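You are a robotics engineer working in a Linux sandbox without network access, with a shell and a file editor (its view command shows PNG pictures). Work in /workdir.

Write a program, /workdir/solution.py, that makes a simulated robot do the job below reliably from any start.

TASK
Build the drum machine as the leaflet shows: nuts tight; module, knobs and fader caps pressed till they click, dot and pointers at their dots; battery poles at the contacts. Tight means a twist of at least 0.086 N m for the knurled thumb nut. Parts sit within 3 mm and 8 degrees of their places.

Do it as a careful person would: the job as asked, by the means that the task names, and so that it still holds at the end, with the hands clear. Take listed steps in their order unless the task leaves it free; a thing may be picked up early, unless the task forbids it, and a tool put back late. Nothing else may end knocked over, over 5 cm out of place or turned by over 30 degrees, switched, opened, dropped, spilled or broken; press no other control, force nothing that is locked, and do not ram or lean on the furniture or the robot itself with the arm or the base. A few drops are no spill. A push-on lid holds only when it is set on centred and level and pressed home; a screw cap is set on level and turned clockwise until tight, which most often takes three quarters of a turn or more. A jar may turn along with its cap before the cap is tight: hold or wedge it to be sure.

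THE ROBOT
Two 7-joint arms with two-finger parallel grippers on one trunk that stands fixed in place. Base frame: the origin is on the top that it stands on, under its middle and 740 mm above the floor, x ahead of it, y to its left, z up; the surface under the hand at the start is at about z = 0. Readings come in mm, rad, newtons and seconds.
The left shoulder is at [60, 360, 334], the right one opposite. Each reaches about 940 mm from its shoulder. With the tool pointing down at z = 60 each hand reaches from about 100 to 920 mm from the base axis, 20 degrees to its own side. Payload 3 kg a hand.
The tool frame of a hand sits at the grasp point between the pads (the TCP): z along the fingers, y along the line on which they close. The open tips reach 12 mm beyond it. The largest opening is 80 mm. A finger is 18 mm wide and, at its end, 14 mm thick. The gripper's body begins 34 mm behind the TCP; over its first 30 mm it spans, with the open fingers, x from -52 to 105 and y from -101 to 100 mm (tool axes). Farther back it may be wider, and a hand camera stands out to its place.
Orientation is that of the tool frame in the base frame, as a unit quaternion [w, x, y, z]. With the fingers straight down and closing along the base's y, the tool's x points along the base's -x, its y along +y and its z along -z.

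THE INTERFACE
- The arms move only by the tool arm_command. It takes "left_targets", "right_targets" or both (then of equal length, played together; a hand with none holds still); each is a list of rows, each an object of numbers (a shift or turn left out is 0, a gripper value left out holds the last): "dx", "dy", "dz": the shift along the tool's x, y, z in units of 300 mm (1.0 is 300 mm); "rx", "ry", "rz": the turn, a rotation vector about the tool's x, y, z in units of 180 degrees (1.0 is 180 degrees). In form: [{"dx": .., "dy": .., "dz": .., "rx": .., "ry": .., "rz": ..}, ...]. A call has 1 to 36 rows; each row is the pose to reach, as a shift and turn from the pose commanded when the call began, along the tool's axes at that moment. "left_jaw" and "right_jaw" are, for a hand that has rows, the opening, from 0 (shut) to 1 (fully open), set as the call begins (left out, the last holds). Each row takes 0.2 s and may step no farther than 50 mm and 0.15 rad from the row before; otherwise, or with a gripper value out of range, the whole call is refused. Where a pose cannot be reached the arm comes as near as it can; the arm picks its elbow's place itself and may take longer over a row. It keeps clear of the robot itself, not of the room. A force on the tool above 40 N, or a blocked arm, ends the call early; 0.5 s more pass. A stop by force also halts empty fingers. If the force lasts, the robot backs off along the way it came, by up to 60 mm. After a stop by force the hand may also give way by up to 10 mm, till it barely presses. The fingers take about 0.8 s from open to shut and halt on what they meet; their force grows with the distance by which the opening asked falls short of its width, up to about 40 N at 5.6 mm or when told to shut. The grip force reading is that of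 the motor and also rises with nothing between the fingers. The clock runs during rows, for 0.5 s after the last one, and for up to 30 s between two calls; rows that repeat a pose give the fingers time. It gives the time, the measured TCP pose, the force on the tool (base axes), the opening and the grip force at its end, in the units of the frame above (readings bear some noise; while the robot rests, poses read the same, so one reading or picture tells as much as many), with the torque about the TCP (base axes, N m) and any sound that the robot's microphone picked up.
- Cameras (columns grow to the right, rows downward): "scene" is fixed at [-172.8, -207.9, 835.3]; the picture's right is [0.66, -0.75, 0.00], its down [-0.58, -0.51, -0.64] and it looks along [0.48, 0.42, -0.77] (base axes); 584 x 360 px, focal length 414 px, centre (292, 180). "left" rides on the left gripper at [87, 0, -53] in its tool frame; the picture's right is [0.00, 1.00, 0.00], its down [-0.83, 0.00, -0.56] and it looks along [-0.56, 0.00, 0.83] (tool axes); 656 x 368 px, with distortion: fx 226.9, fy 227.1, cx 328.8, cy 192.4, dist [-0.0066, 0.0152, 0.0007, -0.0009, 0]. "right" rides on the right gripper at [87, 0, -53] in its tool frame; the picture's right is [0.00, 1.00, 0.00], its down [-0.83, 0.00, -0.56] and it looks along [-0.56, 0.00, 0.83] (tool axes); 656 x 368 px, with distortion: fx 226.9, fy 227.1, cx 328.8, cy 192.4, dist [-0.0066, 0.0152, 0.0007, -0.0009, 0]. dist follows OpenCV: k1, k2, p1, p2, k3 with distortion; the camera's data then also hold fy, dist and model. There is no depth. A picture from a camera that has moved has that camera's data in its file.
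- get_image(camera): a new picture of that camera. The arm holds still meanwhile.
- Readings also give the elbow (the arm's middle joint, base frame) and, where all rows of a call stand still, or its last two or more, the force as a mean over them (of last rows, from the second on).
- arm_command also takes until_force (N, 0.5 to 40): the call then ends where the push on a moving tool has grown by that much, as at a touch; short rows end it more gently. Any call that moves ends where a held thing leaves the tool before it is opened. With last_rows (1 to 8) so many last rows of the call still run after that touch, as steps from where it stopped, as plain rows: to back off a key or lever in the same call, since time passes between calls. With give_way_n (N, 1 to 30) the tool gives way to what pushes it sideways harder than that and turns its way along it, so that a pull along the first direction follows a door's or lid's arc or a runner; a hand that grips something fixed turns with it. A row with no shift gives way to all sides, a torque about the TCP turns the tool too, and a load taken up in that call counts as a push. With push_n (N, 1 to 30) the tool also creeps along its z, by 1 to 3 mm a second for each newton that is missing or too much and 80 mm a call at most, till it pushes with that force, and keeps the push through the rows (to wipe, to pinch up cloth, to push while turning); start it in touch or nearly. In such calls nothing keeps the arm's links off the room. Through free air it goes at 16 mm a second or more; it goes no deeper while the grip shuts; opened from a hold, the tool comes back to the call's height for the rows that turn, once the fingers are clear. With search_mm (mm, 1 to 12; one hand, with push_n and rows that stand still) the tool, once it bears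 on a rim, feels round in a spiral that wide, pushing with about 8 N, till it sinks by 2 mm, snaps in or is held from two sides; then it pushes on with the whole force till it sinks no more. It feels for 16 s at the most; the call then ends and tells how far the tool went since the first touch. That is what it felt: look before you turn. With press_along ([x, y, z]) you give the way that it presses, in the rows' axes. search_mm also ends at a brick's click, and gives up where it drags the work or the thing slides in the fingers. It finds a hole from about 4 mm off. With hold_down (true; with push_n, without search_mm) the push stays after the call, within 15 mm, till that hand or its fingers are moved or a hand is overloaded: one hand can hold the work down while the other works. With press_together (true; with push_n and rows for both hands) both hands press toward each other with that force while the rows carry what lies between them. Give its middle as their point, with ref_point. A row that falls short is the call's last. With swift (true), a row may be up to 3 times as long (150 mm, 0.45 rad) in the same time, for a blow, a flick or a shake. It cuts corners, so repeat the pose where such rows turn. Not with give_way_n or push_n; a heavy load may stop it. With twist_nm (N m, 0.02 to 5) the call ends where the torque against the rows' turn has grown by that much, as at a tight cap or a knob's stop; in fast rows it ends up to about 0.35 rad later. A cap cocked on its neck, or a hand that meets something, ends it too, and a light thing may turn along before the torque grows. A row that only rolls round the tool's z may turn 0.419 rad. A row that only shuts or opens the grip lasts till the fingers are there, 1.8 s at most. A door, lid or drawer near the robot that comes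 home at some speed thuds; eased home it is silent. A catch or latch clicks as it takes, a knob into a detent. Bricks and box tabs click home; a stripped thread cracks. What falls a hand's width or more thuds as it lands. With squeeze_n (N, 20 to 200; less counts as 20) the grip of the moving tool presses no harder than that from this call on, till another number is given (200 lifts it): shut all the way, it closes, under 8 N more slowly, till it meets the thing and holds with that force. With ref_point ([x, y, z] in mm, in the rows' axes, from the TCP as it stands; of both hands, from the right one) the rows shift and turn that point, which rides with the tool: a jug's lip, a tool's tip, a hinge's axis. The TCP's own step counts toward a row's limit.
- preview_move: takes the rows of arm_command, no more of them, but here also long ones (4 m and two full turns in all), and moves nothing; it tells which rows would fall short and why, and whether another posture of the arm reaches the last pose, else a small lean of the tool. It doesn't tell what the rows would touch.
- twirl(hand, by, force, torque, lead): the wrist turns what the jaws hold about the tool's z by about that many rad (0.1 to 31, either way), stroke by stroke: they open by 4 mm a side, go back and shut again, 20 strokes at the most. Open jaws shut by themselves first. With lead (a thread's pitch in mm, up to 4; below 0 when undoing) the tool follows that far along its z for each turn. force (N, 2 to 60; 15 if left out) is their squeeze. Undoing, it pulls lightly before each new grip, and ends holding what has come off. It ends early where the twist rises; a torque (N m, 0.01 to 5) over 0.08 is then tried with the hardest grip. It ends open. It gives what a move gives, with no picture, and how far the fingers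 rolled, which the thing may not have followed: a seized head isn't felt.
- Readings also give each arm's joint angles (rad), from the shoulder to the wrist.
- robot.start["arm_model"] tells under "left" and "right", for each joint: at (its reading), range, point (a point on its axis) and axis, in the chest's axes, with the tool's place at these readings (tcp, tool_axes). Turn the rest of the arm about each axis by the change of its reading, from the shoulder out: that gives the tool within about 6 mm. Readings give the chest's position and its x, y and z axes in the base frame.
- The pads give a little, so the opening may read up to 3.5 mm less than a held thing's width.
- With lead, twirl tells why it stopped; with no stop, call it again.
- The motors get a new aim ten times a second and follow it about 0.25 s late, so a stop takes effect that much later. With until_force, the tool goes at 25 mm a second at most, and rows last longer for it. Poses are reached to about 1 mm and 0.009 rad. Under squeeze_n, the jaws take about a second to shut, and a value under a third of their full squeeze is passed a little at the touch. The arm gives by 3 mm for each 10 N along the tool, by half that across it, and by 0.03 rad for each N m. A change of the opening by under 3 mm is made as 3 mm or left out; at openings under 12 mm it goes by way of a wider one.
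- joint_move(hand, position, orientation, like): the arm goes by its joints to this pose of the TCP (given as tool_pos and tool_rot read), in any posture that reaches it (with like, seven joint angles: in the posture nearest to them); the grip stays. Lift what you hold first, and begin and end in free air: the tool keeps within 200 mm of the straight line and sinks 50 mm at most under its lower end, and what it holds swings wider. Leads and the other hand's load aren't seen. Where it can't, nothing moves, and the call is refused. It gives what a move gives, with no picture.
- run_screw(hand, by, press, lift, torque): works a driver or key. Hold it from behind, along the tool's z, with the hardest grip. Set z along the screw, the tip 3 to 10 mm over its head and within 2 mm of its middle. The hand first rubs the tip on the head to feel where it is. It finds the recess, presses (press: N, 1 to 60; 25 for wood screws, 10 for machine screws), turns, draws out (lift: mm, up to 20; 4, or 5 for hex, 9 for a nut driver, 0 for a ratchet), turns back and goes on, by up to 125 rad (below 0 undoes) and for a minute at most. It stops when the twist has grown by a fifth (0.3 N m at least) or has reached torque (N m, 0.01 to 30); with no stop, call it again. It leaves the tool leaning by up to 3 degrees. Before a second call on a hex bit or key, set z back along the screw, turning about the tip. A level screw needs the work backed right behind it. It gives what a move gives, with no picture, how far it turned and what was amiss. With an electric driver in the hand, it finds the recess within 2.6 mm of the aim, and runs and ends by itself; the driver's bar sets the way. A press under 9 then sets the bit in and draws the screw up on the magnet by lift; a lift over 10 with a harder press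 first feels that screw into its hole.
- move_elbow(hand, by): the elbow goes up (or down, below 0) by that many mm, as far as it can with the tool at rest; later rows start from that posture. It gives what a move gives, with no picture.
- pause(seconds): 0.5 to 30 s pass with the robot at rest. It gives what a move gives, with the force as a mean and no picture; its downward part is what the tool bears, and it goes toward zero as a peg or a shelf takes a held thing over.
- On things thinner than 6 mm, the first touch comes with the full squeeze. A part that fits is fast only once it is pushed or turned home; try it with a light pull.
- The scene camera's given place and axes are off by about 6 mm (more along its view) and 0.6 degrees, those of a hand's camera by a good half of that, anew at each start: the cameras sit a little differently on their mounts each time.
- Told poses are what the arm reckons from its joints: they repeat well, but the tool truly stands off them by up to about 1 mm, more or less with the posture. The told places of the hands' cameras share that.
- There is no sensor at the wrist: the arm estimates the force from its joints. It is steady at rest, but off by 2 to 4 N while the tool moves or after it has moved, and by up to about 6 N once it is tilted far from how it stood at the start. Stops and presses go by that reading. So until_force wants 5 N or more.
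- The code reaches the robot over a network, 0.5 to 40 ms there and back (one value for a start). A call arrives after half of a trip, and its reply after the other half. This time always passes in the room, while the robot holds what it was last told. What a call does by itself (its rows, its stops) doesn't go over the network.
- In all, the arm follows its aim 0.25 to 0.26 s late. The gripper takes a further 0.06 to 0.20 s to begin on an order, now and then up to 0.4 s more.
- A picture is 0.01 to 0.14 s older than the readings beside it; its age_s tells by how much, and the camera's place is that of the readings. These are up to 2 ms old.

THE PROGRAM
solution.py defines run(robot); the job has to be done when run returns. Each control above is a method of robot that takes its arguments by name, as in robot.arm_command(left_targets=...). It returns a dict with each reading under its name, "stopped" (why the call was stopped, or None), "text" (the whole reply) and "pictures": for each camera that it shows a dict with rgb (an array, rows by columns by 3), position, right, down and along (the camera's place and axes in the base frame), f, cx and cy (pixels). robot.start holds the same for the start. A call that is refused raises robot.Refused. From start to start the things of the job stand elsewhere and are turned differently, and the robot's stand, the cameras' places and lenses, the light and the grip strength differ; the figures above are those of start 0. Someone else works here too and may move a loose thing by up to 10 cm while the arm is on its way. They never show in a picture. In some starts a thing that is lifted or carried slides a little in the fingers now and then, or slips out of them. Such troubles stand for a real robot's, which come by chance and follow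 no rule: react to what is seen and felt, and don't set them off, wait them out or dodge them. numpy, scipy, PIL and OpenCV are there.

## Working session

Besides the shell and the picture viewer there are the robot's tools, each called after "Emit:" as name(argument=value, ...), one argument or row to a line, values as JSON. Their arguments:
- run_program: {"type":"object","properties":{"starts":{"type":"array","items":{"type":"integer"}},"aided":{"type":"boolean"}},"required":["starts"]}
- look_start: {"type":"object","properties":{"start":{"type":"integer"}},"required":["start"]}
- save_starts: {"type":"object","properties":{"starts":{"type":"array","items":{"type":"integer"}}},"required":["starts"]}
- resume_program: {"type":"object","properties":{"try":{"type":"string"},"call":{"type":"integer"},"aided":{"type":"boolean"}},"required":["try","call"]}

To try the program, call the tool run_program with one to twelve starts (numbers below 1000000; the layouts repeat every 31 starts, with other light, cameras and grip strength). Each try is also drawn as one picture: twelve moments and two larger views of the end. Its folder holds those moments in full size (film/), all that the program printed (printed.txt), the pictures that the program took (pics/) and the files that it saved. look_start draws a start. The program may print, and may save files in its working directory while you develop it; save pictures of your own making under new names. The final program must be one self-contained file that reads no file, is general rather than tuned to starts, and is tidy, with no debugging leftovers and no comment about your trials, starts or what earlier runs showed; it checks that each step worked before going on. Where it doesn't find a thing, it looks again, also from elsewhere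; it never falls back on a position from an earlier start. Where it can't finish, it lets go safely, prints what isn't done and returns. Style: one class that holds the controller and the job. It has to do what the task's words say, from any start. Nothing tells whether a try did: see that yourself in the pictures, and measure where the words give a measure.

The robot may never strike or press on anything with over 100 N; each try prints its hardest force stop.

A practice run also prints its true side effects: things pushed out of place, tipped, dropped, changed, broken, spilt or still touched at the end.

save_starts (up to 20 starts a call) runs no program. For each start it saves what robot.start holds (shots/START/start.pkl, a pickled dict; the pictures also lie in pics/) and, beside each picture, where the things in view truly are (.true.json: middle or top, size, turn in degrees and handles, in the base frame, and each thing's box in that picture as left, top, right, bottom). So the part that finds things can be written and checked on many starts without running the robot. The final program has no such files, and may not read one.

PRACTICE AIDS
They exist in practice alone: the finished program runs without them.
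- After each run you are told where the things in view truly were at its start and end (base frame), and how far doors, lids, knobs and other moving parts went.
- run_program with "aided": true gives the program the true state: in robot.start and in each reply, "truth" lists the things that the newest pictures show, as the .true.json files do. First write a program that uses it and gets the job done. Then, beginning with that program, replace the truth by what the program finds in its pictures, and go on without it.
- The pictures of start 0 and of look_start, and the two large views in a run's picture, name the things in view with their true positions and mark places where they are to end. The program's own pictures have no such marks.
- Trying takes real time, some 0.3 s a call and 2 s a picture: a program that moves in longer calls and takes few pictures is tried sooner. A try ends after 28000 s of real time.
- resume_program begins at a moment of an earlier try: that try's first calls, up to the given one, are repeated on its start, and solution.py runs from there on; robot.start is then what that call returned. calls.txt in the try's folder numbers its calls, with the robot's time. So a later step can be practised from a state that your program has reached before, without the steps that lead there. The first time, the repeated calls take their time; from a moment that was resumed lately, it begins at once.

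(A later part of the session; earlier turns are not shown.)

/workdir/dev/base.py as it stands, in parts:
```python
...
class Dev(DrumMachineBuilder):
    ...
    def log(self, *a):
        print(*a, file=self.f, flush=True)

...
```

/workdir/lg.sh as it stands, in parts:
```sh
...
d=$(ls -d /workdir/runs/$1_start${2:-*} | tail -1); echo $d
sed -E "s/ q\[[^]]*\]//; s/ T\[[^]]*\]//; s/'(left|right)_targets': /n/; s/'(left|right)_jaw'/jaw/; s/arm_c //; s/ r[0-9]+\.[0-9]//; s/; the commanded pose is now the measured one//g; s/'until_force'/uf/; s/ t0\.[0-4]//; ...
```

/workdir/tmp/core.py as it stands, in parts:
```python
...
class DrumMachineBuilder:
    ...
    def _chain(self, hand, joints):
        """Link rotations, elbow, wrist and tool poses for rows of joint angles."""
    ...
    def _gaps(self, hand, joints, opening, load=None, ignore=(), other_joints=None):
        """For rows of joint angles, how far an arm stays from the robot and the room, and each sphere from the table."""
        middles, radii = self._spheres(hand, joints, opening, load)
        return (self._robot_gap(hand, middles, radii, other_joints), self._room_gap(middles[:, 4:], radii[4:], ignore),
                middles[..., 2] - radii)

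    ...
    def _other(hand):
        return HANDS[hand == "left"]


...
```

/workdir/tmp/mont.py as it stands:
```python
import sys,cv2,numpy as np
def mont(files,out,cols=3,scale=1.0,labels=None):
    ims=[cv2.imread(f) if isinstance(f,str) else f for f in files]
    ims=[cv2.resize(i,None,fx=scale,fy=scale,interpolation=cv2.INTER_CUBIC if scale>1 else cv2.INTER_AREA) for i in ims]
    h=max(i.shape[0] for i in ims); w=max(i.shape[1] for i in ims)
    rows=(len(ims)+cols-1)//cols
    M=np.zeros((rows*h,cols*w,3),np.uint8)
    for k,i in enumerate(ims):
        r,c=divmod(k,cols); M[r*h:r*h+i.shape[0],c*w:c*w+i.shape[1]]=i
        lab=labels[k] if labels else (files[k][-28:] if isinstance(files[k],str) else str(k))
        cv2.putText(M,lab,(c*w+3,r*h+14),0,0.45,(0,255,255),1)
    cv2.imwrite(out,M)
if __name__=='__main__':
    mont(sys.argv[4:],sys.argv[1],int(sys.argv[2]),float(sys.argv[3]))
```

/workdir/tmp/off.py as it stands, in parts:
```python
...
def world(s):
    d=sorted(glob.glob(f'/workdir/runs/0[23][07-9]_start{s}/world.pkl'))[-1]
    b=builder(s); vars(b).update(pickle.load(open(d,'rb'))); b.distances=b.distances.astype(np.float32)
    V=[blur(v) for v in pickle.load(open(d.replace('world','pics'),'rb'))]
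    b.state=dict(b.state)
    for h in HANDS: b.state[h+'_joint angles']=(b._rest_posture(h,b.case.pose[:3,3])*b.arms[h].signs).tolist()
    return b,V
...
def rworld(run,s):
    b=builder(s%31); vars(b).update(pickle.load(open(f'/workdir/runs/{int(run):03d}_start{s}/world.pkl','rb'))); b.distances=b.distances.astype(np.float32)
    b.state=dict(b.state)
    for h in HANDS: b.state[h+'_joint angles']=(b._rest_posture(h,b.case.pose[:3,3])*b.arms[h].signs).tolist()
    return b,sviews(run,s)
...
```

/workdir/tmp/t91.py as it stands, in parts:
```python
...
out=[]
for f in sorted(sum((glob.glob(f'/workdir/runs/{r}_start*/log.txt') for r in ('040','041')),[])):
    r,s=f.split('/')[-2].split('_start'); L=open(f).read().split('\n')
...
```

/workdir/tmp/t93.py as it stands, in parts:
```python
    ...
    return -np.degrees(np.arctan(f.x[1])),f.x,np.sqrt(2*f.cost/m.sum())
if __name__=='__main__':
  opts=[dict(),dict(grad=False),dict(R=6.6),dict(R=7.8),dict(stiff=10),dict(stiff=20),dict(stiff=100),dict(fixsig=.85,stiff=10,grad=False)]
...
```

```bash
cd /workdir && awk '/^STEP 12/{p=1} /^STEP 13/{p=0} p' runs/042_start126/log.txt | grep -v ' fit \|MOVED\|TRUTH\| pic \|HOLD\|HELD' | sed -E "s/ F\[[^]]*\] T\[[^]]*\]//; s/ g[0-9.]+ / /; s/joint_move \{\} joint_move was refused: it found no way there; nothing moved//; s/'(left|right)_targets': /n/; s/ r[0-9]+\.[0-9]//; s/ +/ /g; s/\[ /[/g; s/ other \[.*//; s/@ .*//; s/(left|right) hand out of reach, approached as far as the arm can//; s/arm_c //" | cut -c1-215 | head -75
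```

```text
STEP 12 nut yellow t909 real 1386 call 485
 HOVER right [187. 240.54 0. ] y-0.0 t0.0 grip [0. 0. 18.] y165.0 t0.0 w 29 cost 6.1
 #486 joint l {} -> [307.7 777.9 681.8] y54.5 t7.0 w36.7 q[-0.71 -0.16 1.62 1.1 0.04 2.02 -0.03] t913 
 #487 joint r {} -> [214.8 237. 91.1] y159.4 t0.2 w36.7 q[1.37 0.55 -0.06 1.96 0.05 0.64 -1.5 ] t914 
 #488 r {n1} -> [186.4 240.1 93.4] y164.9 t0.2 w36.7 q[1.39 0.54 -0.03 1.98 0.02 0.62 -1.53] t915 
 #489 r {n1} -> [186.9 240. 93.3] y164.9 t0.1 w36.7 q[1.39 0.54 -0.03 1.98 0.02 0.62 -1.53] t915 
 #491 r {'until_force': 12, n4, 'right_jaw': 29.1} -> [187.1 240.1 18.1] y164.9 t0.2 w30.8 q[1.37 0.7 -0.01 1.93 0.01 0.5 -1.52] t919 
 #492 r {'squeeze_n': 200, n1, 'right_jaw': 0.0} -> [187.1 240.1 18.1] y164.9 t0.2 w16.7 q[1.37 0.7 -0.01 1.93 0.01 0.5 -1.52] t920 
 #494 r {n2} -> [186.5 240.3 92.3] y164.9 t0.2 w16.7 q[1.39 0.54 -0.03 1.98 0.02 0.62 -1.53] t921 
RELAY right nut
 #495 joint l {} -> [314.2 785.1 675.3] y54.5 t6.5 w36.7 q[-0.85 -0.15 1.77 1.1 0.03 2.01 -0.02] t922 
 #496 r {n1} -> [206.2 220.7 93.3] y164.9 t0.1 w16.7 q[1.35 0.51 -0.03 2.04 0.03 0.6 -1.57] t923 
 #497 joint r {} -> [300.4 59.5 93.2] y164.8 t0.2 w16.7 q[1.1 0.27 -0.04 2.45 0.03 0.42 -1.84] t924 
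 #498 r {n1} -> [299.9 59.8 93.2] y164.9 t0.2 w16.7 q[1.1 0.27 -0.04 2.45 0.03 0.42 -1.84] t925 
 #500 r {'until_force': 12, n2} -> [300.4 59.9 38.1] y164.9 t0.2 w16.7 q[1.08 0.42 -0.02 2.42 0.03 0.29 -1.85] t928 
 #501 r {'until_force': 8, n10} -> [300. 59.6 18.1] y164.9 t0.2 w16.7 q[1.07 0.48 -0.02 2.41 0.03 0.25 -1.84] t930 
 #502 r {n1, 'right_jaw': 24.7} -> [300. 60. 17.] y164.9 t0.2 w24.7 q[1.07 0.48 -0.02 2.41 0.03 0.25 -1.84] t932 
 #503 r {n5} -> [299.8 59.9 96.8] y164.9 t0.2 w24.7 q[1.06 0.26 -0.01 2.46 0. 0.43 -1.83] t934 
 HOVER left [299.91 59.67 0. ] y0.0 t0.0 grip [0. 0. 15.] y-0.0 t0.0 w 29 cost 0.5
 #504 joint r {} -> [588. -259.2 424.8] y72.8 t0.1 w24.7 q[1.03 -0.11 -0.81 1.92 -0.08 1.3 -1.02] t938 
 #505 joint r {} -> [321. -791.9 668.3] y-54.6 t6.6 w24.7 q[0.96 -0.14 -1.88 1.1 -0.02 1.99 0.02] t940 
 #506 joint l {} -> [567.7 446.8 443.8] y36.4 t0.2 w36.7 q[-0.74 -0.23 0.83 1.95 0.18 1.35 -0.6 ] t943 
 #507 joint l {} -> [299.7 60.1 90. ] y-0.2 t0.4 w36.7 q[-0.94 0.08 0.04 2.77 -0. 0.28 -0.89] t945 
 #508 l {n1} -> [300. 60.1 90.2] y-0.1 t0.2 w36.7 q[-0.94 0.08 0.04 2.77 -0.01 0.28 -0.89] t946 
 #510 l {'until_force': 12, n4, 'left_jaw': 29.4} -> [301.1 58.9 15.2] y-0.1 t0.2 w30.8 q[-0.91 0.36 0.01 2.71 -0.04 0.06 -0.87] t950 
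 #511 l {'squeeze_n': 200, n1, 'left_jaw': 0.0} -> [301.1 58.9 15.2] y-0.1 t0.3 w17.2 q[-0.91 0.36 0.01 2.71 -0.04 0.06 -0.87] t950 
 #513 l {n2} -> [301.5 59.5 90. ] y-0.0 t0.0 w17.2 q[-0.93 0.09 0.04 2.77 -0.01 0.29 -0.88] t951 
 #514 joint l {} -> [558.4 247.1 185. ] y83.2 t31.1 w17.2 q[-0.46 0.1 0.07 2.5 -1.38 0.01 -0.43] t954 
 REFUSED to [314.51 449.75 77.52] q [0.89 0.29 -0.7 2.61 -2.6 -0.36 -0.81] from [-0.46 0.1 0.07 2.5 -1.38 0.01 -0.43]
 REFUSED to [314.51 449.75 77.52] q [0.89 0.29 -0.7 2.61 -2.6 -0.36 -0.81] from [-0.46 0.1 0.07 2.5 -1.38 0.01 -0.43]
 #515 l {n18} -> [383.6 454.7 86. ] y178.3 t10.7 w17.2 q[-0.82 0.12 0.81 2.91 -1.05 -0.02 -2.08] t958 
 #516 l {n6} -> [348.1 456.6 80.1] y-166.8 t5.8 w17.2 q[-1.55 0.71 1.41 2.91 -1.55 0.62 -2.07] t960 : row 4 (row 4: joint 7 at its end (1 is at the shoulder); short by 13.0 mm and 0.105 rad)
TROUBLE attempt the left hand did not arrive: it fell short 
 #517 l {n3} -> [347.7 457.7 88.9] y-167.4 t6.1 w17.2 q[-1.64 0.97 1.46 2.92 -1.62 0.88 -2.07] t961 : row 1 (row 1: joint 7 at its end (1 is at the shoulder); short by 22.0 mm and 0.017 rad)
STEP 12 nut yellow t961 real 1458 call 517
 #518 l {n4} -> [313.4 471. 98.1] y-166.8 t13.0 w17.2 q[-1.74 0.57 1.59 3.03 -1.73 0.43 -1.85] t963 : row 3 (row 3: joint 4 at its end (1 is at the shoulder); short by 30.0 mm and 0.07 rad)
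TROUBLE attempt the left hand did not arrive: it fell short 
STEP 12 nut yellow t963 real 1461 call 518
RELAY left nut
 #519 joint r {} -> [323.3 -793.2 666.7] y-54.4 t6.4 w24.7 q[1.01 -0.14 -1.94 1.1 -0.02 1.98 0.01] t965 
 #520 l {n4} -> [393.4 537.1 121.4] y-179.3 t0.2 w17.2 q[-1.24 0.62 1.53 2.71 -1.06 0.73 -1.94] t967 
 #521 joint l {} -> [392.7 3. 132. ] y84.3 t0.1 w17.2 q[-1.79 0.31 0.93 2.42 -0.46 0.58 -1.97] t969 
 #522 joint l {} -> [259.3 19.1 90.8] y44.7 t0.3 w17.2 q[-1.07 0.1 0.03 2.74 0.01 0.3 -1.83] t971 
 #523 l {n1} -> [259.4 19.2 90.7] y44.8 t0.3 w17.2 q[-1.07 0.1 0.03 2.74 0.01 0.3 -1.83] t972 
 #525 l {'until_force': 12, n2} -> [259.2 19.9 35.7] y44.8 t0.3 w17.2 q[-1.07 0.3 0.02 2.71 -0.01 0.14 -1.82] t974 
 #526 l {'until_force': 8, n10} -> [259.3 19.8 14.9] y44.8 t0.3 w17.2 q[-1.11 0.38 0.04 2.68 -0.11 0.09 -1.74] t977 STOP stopped in row 10 (left hand): the force on the tool changed by as much as was asked; the comm
 #527 l {n1, 'left_jaw': 25.2} -> [259.4 19.8 14.9] y44.8 t0.3 w25.2 q[-1.11 0.38 0.04 2.68 -0.11 0.09 -1.74] t978 
 #528 l {n5} -> [258.6 19.9 97. ] y44.8 t0.3 w25.2 q[-1.18 0.08 0.13 2.74 -0.02 0.32 -1.81] t980 
TROUBLE attempt the nut has to be taken anew 
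STEP 12 nut yellow t980 real 1487 call 528
 HOVER left [259.89 19.92 0. ] y44.9 t0.0 grip [0. 0. 15.] y-30.0 t0.0 w 29 cost 0.1
 #529 joint l {} -> [259.6 20.4 90.4] y14.7 t0.2 w25.2 q[-1.11 0.1 0.07 2.74 -0.01 0.3 -1.29] t983 
 #530 l {n1} -> [259.6 20.4 90.4] y14.9 t0.2 w25.2 q[-1.11 0.1 0.07 2.74 -0.01 0.3 -1.29] t984 
 #532 l {'until_force': 12, n4, 'left_jaw': 29.4} -> [259.1 19.6 14.7] y14.9 t0.2 w29.1 q[-1.08 0.38 0.02 2.68 -0.06 0.08 -1.26] t988 
 #533 l {'squeeze_n': 200, n1, 'left_jaw': 0.0} -> [259.1 19.7 14.6] y14.9 t0.2 w16.8 q[-1.08 0.38 0.02 2.68 -0.06 0.08 -1.26] t989 
 #535 l {n2} -> [259.4 19.7 90.2] y14.9 t0.1 w16.8 q[-1.11 0.1 0.07 2.74 -0.02 0.3 -1.29] t990 
 #536 joint l {} -> [492.2 87. 185. ] y-90.3 t31.0 w16.8 q[-0.48 0.1 0.09 2.5 1.34 -0.01 -0.12] t992 
 REFUSED to [314.42 449.62 121.35] q [-0.56 0.19 1. 2.6 2.79 -0.47 -0.27] from [-0.48 0.1 0.09 2.5 1.34 -0.01 -0.12]
 REFUSED to [314.42 449.62 121.35] q [-0.56 0.19 1. 2.6 2.79 -0.47 -0.27] from [-0.48 0.1 0.09 2.5 1.34 -0.01 -0.12]
 #537 l {n14} -> [314.1 449.7 121.8] y-121.2 t0.2 w16.8 q[-0.7 0.24 1.18 2.61 2.67 -0.49 -0.13] t996 
 #538 joint l {} -> [272.2 402.8 89.9] y-121.2 t0.6 w16.8 q[-0.53 0.14 0.86 2.76 2.77 -0.31 -0.34] t997 
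 #539 l {n1} -> [244.3 380.1 76.8] y-121.1 t0.1 w16.8 q[-0.57 0.11 0.84 2.86 2.74 -0.22 -0.37] t998 
 #540 l {n1} -> [244.4 380.4 76.8] y-121.1 t0.1 w16.8 q[-0.56 0.12 0.84 2.86 2.74 -0.22 -0.37] t999 
 #542 l {n1} -> [273.4 405.8 77.2] y-121.1 t0.7 w16.8 q[-0.45 0.18 0.8 2.77 2.68 -0.27 -0.24] t1000 
 #543 joint l {} -> [314.2 450.9 76.4] y-121.0 t0.0 w16.8 q[-0.21 0.29 0.71 2.62 2.58 -0.35 -0.03] t1001 
 REFUSED to [570.13 330.16 185.12] q [0.11 0.1 0. 2.5 1.38 0. 0.79] from [-0.21 0.29 0.71 2.62 2.58 -0.35 -0.03]
 REFUSED to [570.13 330.16 185.12] q [0.11 0.1 0. 2.5 1.38 0. 0.79] from [-0.21 0.29 0.71 2.62 2.58 -0.35 -0.03]
 #544 l {n10} -> [570.7 329.7 185.3] y-121.4 t31.2 w16.8 q[-0.91 0.32 1.02 2.25 2.19 -0.27 -0.21] t1003 
 REFUSED to [359. 261.85 350.6 ] q [-0.4 -0.39 0.02 2.39 0.08 1.66 0.13] from [-0.91 0.32 1.02 2.25 2.19 -0.27 -0.21]
 REFUSED to [359. 261.85 350.6 ] q [-0.4 -0.39 0.02 2.39 0.08 1.66 0.13] from [-0.91 0.32 1.02 2.25 2.19 -0.27 -0.21]
 #545 l {n18} -> [582. 360.1 243.7] y-89.5 t33.8 w16.8 q[-1.18 0.63 1.25 1.93 2.85 -0.57 -1.58] t1005 : row 8 (row 8: joint 5, 6 at its end (1 is at the shoulder); short by 7.0 mm and 0.087 rad)
TROUBLE attempt the left hand did not arrive: it fell short 
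STEP 12 nut yellow t1005 real 1529 call 545
 #546 joint l {} -> [291.4 397. 81.4] y-114.3 t3.1 w16.8 q[-0.52 0.18 0.73 2.72 2.85 -0.27 -0.67] t1008 
 #547 l {n2} -> [243.5 380. 76.8] y-121.4 t0.1 w16.8 q[-0.43 0.1 0.66 2.85 2.84 -0.22 -0.5 ] t1009 
```

```bash
cd /workdir/tmp && cat > t97.py <<'E'
from off import *
import re
vec=lambda s:np.array(list(map(float,s.split())))
R=[];A=[]
for f in sorted(sum((glob.glob(f'/workdir/runs/{r}_start*/log.txt') for r in sys.argv[1:]),[])):
    r,s=f.split('/')[-2].split('_start'); q={}; w={}
    if not os.path.exists(f.replace('log.txt','world.pkl')): continue
    b,V=rworld(r,int(s)); b.loose=[]; hand=None; seen=set()
    for l in open(f):
        m=re.match(r' +#(\d+) (\S+) ([lr]) \{.* w([-\d.]+) g\S+ q\[([^\]]*)\]',l)
        if m:
            h='left' if m[3]=='l' else 'right'; n=vec(m[5])
            if m[2]=='joint' and len(q)==2: A.append((b,s,m[1],h,q[h],n,q[b._other(h)],w[h]))
            q[h]=n; w[h]=float(m[4]); last=m[1]
        m=re.search(r'REFUSED joint_move.*found no way.* q \[([^\]]*)\] from \[([^\]]*)\] other \[([^\]]*)\]',l)
        if m and m[0] not in seen and len(q)==2:
            seen.add(m[0]); fr=vec(m[2]); h=min(q,key=lambda h:np.abs(q[h]-fr).sum()); R.append((b,s,last,h,fr,vec(m[1]),vec(m[3]),w[h]))
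def feat(b,s,n,h,a,c,o,w):
    J=np.linspace(a,c,30); T=b._chain(h,J).tool; rob,room,he=b._gaps(h,J,w,None,(),o); P=T[:,:3,3]
    dev=np.linalg.norm(P-np.linspace(P[0],P[-1],30),axis=1).max(); tilt=np.degrees(np.arccos(-T[:,2,2].clip(-1,1)))
    return f"{s}#{n} {h[0]} q5 {a[4]:5.2f}>{c[4]:5.2f} q6 {a[5]:5.2f}>{c[5]:5.2f} q7 {a[6]:5.2f}>{c[6]:5.2f} rob {rob[0]:3.0f}/{rob.min():3.0f}/{rob[-1]:3.0f} room {room[0]:3.0f}/{room.min():3.0f}/{room[-1]:3.0f} dev {dev:3.0f} sink {min(P[0,2],P[-1,2])-P[:,2].min():2.0f} tilt {tilt[0]:2.0f}/{tilt.max():2.0f}/{tilt[-1]:2.0f} w{w:.0f}"
if __name__=='__main__':
  print('refused',len(R),'accepted',len(A))
  for x in R: print(feat(*x))
  print('accepted with large q5 change')
  for x in A:
    if abs(x[4][4]-x[5][4])>.7 and max(abs(x[4][4]),abs(x[5][4]))>1.5: print(feat(*x))
E
python3 t97.py 042 041 040
```

```text
refused 35 accepted 1928
124#260 l q5  0.03> 1.38 q6  1.11> 0.00 q7  1.22> 0.79 rob 197/174/174 room 201/ 96/ 97 dev 122 sink  0 tilt  0/34/31 w56
124#261 l q5  1.41> 2.64 q6  0.04>-0.49 q7  0.77> 1.75 rob 171/165/166 room  96/ 96/147 dev  33 sink  0 tilt 31/31/15 w56
126#68 l q5  1.05> 1.16 q6  0.54> 0.55 q7  0.71> 0.39 rob 135/ 89/ 89 room  26/ 24/ 27 dev   4 sink  0 tilt  1/ 1/ 0 w17
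126#223 l q5  1.36> 2.69 q6  0.00>-0.32 q7  0.80> 1.01 rob 256/150/150 room 100/ 86/ 89 dev  48 sink  0 tilt 31/31/15 w18
126#279 l q5  1.08> 1.22 q6  0.56> 0.58 q7  0.63> 0.51 rob 138/ 77/ 77 room  24/ 22/ 24 dev   1 sink  0 tilt  0/ 0/ 0 w26
126#514 l q5 -1.38>-2.60 q6  0.01>-0.36 q7 -0.43>-0.81 rob 162/131/131 room  31/ 26/ 38 dev  80 sink  0 tilt 31/31/ 0 w17
126#536 l q5  1.34> 2.79 q6 -0.01>-0.47 q7 -0.12>-0.27 rob 256/118/118 room  85/ 47/ 72 dev  53 sink  3 tilt 31/31/ 0 w17
126#543 l q5  2.58> 1.38 q6 -0.35> 0.00 q7 -0.03> 0.79 rob 116/116/256 room  42/ 24/ 24 dev  33 sink  0 tilt  0/31/31 w17
126#544 l q5  2.19> 0.08 q6 -0.27> 1.66 q7 -0.21> 0.13 rob 246/211/211 room  24/ -5/236 dev 170 sink  0 tilt 31/48/30 w17
126#551 l q5  2.62> 1.38 q6 -0.36> 0.00 q7 -0.07> 0.79 rob 118/118/256 room  43/ 24/ 24 dev  33 sink  0 tilt  0/31/31 w17
126#552 l q5  2.20>-0.08 q6 -0.28> 1.66 q7 -0.22>-0.17 rob 249/212/212 room  25/ -5/211 dev 179 sink  0 tilt 31/48/30 w17
126#554 l q5  2.61> 1.18 q6 -0.45> 0.97 q7 -1.24> 0.27 rob 210/198/198 room  99/ 26/119 dev 100 sink 25 tilt 33/48/33 w17
126#570 l q5  1.40> 2.78 q6 -0.01>-0.47 q7 -0.19>-0.27 rob 238/118/118 room  86/ 46/ 74 dev 109 sink  4 tilt 31/31/ 0 w17
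126#578 l q5  2.62> 1.38 q6 -0.36> 0.00 q7 -0.07> 0.79 rob 117/117/256 room  39/ 21/ 24 dev  33 sink  0 tilt  1/31/31 w17
126#579 l q5  2.13> 0.23 q6 -0.29> 1.61 q7 -0.15> 0.45 rob 245/208/208 room  25/ -3/249 dev 156 sink  0 tilt 31/47/29 w17
126#586 l q5  2.65> 1.38 q6 -0.35> 0.00 q7 -0.10> 0.79 rob 117/117/256 room  42/ 24/ 24 dev  32 sink  0 tilt  0/31/31 w17
126#587 l q5  2.20> 0.13 q6 -0.28> 1.17 q7 -0.23>-0.43 rob 248/137/137 room  24/ 15/269 dev 129 sink  0 tilt 31/43/ 0 w17
126#589 l q5  2.64> 1.30 q6 -0.53> 0.99 q7 -1.63>-0.15 rob 238/204/204 room 108/ 27/109 dev  99 sink 23 tilt 33/51/33 w17
126#591 l q5  2.56> 1.32 q6 -0.51> 0.86 q7 -1.75>-0.01 rob 240/213/213 room  92/ 27/116 dev  88 sink 31 tilt 37/50/37 w17
126#592 l q5  2.85> 0.01 q6 -0.57> 0.30 q7 -2.01>-1.27 rob 259/172/172 room 116/ 53/ 75 dev 179 sink  0 tilt 38/38/ 0 w17
126#593 l q5  2.86> 1.38 q6 -0.56> 0.00 q7 -2.01>-1.31 rob 255/239/256 room 115/ 47/104 dev  98 sink 18 tilt 38/38/31 w17
126#609 l q5  1.37> 2.78 q6  0.00>-0.47 q7 -0.16>-0.27 rob 239/119/119 room  87/ 46/ 73 dev 108 sink  4 tilt 31/31/ 0 w17
126#617 l q5  2.61> 1.13 q6 -0.35> 0.92 q7 -0.07> 1.21 rob 119/ 65/ 65 room  43/ 43/ 81 dev 143 sink  0 tilt  0/33/ 0 w17
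126#617 l q5  2.61> 1.67 q6 -0.35> 0.45 q7 -0.07> 0.75 rob 119/112/112 room  43/ 43/115 dev  52 sink  0 tilt  0/33/30 w17
126#618 l q5  2.72> 0.38 q6 -0.57> 1.53 q7 -0.70> 0.77 rob 107/107/155 room 168/ 97/270 dev 211 sink  6 tilt  0/44/30 w17
126#624 l q5  2.73> 1.11 q6 -0.47> 0.88 q7 -0.45> 0.35 rob  90/ 65/ 65 room  56/ 52/ 80 dev 107 sink  2 tilt  1/28/ 0 w17
126#628 l q5 -1.36>-2.58 q6 -0.00>-0.36 q7 -0.87>-1.37 rob 162/116/116 room  42/ 42/ 42 dev  47 sink  0 tilt 31/31/ 0 w17
126#634 l q5 -2.57>-0.99 q6 -0.26> 1.10 q7 -1.34>-1.99 rob  61/ 61/109 room  41/ 41/101 dev 149 sink  0 tilt  0/35/ 0 w17
126#639 l q5  0.99> 2.62 q6  0.94>-0.35 q7  0.92>-0.09 rob  67/ 67/118 room 106/ 40/ 40 dev 136 sink  0 tilt  0/33/ 0 w17
126#640 l q5  1.63> 2.62 q6  0.62>-0.35 q7  0.55>-0.09 rob 108/108/118 room 142/ 40/ 40 dev  71 sink  0 tilt 31/37/ 0 w17
136#288 l q5  0.14>-0.00 q6  1.31> 0.39 q7 -0.07> 0.21 rob 288/132/132 room 158/ 45/ 45 dev 131 sink  0 tilt  0/ 3/ 0 w36
136#324 l q5 -0.00>-0.26 q6  2.05> 0.56 q7 -0.00>-0.31 rob 389/123/123 room 363/ 76/168 dev 141 sink  0 tilt  7/15/15 w36
136#341 l q5  0.50> 1.20 q6  0.40> 0.57 q7  0.42> 0.49 rob 161/ 80/ 80 room  53/ 12/ 21 dev  22 sink 11 tilt  0/ 5/ 1 w64
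136#356 l q5  0.62> 1.11 q6  0.41> 0.81 q7  1.21> 0.55 rob 150/ 76/ 76 room  45/ 26/ 69 dev  37 sink 10 tilt  0/ 7/ 0 w18
136#358 l q5  0.95> 1.23 q6  0.68> 0.59 q7  0.66> 0.47 rob  74/ 74/ 80 room  72/ 27/ 27 dev   2 sink  0 tilt  1/ 1/ 0 w18
accepted with large q5 change
90#214 r q5 -1.37>-2.88 q6 -0.00>-0.57 q7 -0.79>-0.42 rob 162/ 54/ 54 room 119/ 43/115 dev 118 sink 13 tilt 31/31/20 w32
90#222 r q5 -2.85>-1.39 q6 -0.57>-0.00 q7  0.11>-0.77 rob 198/142/159 room  70/ 56/167 dev  63 sink  3 tilt  1/31/31 w48
90#318 r q5 -1.39>-2.86 q6  0.01>-0.56 q7 -0.77>-0.45 rob 162/ 56/ 56 room 123/ 41/112 dev 115 sink 12 tilt 31/31/19 w48
90#326 r q5 -2.85>-1.38 q6 -0.57> 0.01 q7  0.12>-0.79 rob 197/137/156 room  64/ 49/165 dev  65 sink  4 tilt  0/31/31 w48
117#167 l q5  2.44> 0.84 q6 -0.44> 1.14 q7  1.02> 2.51 rob 113/103/103 room  31/ 31/166 dev 141 sink  0 tilt  0/31/ 0 w33
117#280 l q5 -2.77>-1.35 q6 -0.53> 0.00 q7 -1.56>-0.91 rob  88/ 88/162 room 183/ 49/ 49 dev  48 sink 12 tilt  1/31/31 w33
121#259 r q5 -1.37>-2.73 q6  0.00>-0.55 q7 -0.79> 0.32 rob 162/148/148 room 146/137/137 dev  46 sink  0 tilt 31/31/12 w33
121#266 r q5 -2.77>-1.38 q6 -0.54> 0.00 q7  0.36>-0.79 rob 147/132/132 room  69/ 63/146 dev  48 sink  0 tilt 11/31/31 w33
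121#269 r q5  1.34> 2.71 q6 -0.01>-0.55 q7 -0.75>-1.76 rob 250/155/155 room 189/ 29/ 29 dev  36 sink  0 tilt 31/32/12 w33
121#276 r q5  2.76> 1.35 q6 -0.54>-0.00 q7 -1.98>-0.76 rob 142/114/114 room  29/ 29/ 35 dev  49 sink  0 tilt 12/31/31 w33
121#279 r q5 -1.35>-2.73 q6  0.01>-0.54 q7 -0.81>-0.81 rob 129/126/174 room 146/ 41/ 65 dev  47 sink  0 tilt 31/31/11 w33
121#286 r q5 -2.77>-1.39 q6 -0.54>-0.00 q7 -0.77>-0.77 rob 172/161/162 room 151/146/146 dev  48 sink  0 tilt 12/31/31 w33
121#302 r q5 -1.37>-2.80 q6  0.01>-0.52 q7 -0.79>-0.92 rob 162/ 66/ 66 room 146/ 46/ 75 dev 108 sink  0 tilt 31/32/ 0 w33
121#311 r q5 -2.76>-1.34 q6 -0.54> 0.00 q7 -0.78>-0.81 rob 172/126/133 room  63/ 35/141 dev  49 sink  0 tilt 11/31/30 w33
121#314 r q5  1.39> 2.73 q6 -0.01>-0.54 q7 -0.81>-1.84 rob 255/152/152 room 188/ 35/ 35 dev  34 sink  0 tilt 31/31/12 w33
121#321 r q5  2.75> 1.36 q6 -0.54> 0.00 q7 -1.95>-0.77 rob 144/115/115 room  28/ 28/ 35 dev  48 sink  0 tilt 11/31/31 w33
121#337 r q5 -1.38>-2.74 q6  0.01>-0.54 q7 -0.79>-0.80 rob 162/161/174 room 146/146/155 dev  47 sink  0 tilt 31/31/12 w33
121#356 r q5 -2.77>-1.36 q6 -0.54> 0.00 q7  0.41>-0.81 rob 145/145/162 room 137/137/146 dev  49 sink  0 tilt 11/31/31 w33
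121#372 r q5 -1.40>-2.73 q6  0.00>-0.54 q7 -0.77>-0.81 rob 162/161/175 room 146/146/155 dev  46 sink  0 tilt 31/31/11 w33
121#389 r q5 -2.76>-1.37 q6 -0.54> 0.01 q7 -2.68>-0.79 rob 142/123/129 room  69/ 36/144 dev  48 sink  0 tilt 12/31/31 w33
124#271 l q5  2.53> 1.42 q6 -0.40> 0.00 q7  1.92> 0.75 rob 165/165/258 room  87/ 87/120 dev  39 sink  0 tilt 15/32/32 w64
126#233 l q5  2.41> 1.36 q6 -0.19> 0.01 q7  1.40> 0.81 rob 143/143/256 room  61/ 59/100 dev  29 sink  0 tilt 15/31/31 w26
126#657 l q5  2.55> 0.96 q6 -0.40> 0.93 q7  0.37> 2.03 rob 116/ 90/ 90 room  26/ 26/113 dev 127 sink  0 tilt  0/30/ 0 w32
```

```bash
cd /workdir && ls && wc -l src/*.py
```

```text
__pycache__
build.sh
dev
dg.sh
lg.sh
pics
runs
shots
sm.sh
solution.py
src
start0
tmp
   181 src/00_head.py
    69 src/10_geom.py
    80 src/20_kin.py
    75 src/25_room.py
    69 src/30_motion.py
   222 src/35_travel.py
   166 src/40_vision.py
    61 src/45_case.py
   232 src/48_find.py
    84 src/50_survey.py
   198 src/55_plan.py
   157 src/60_watch.py
   187 src/65_handle.py
   153 src/68_stray.py
   203 src/70_job.py
     3 src/99_run.py
  2140 total
```

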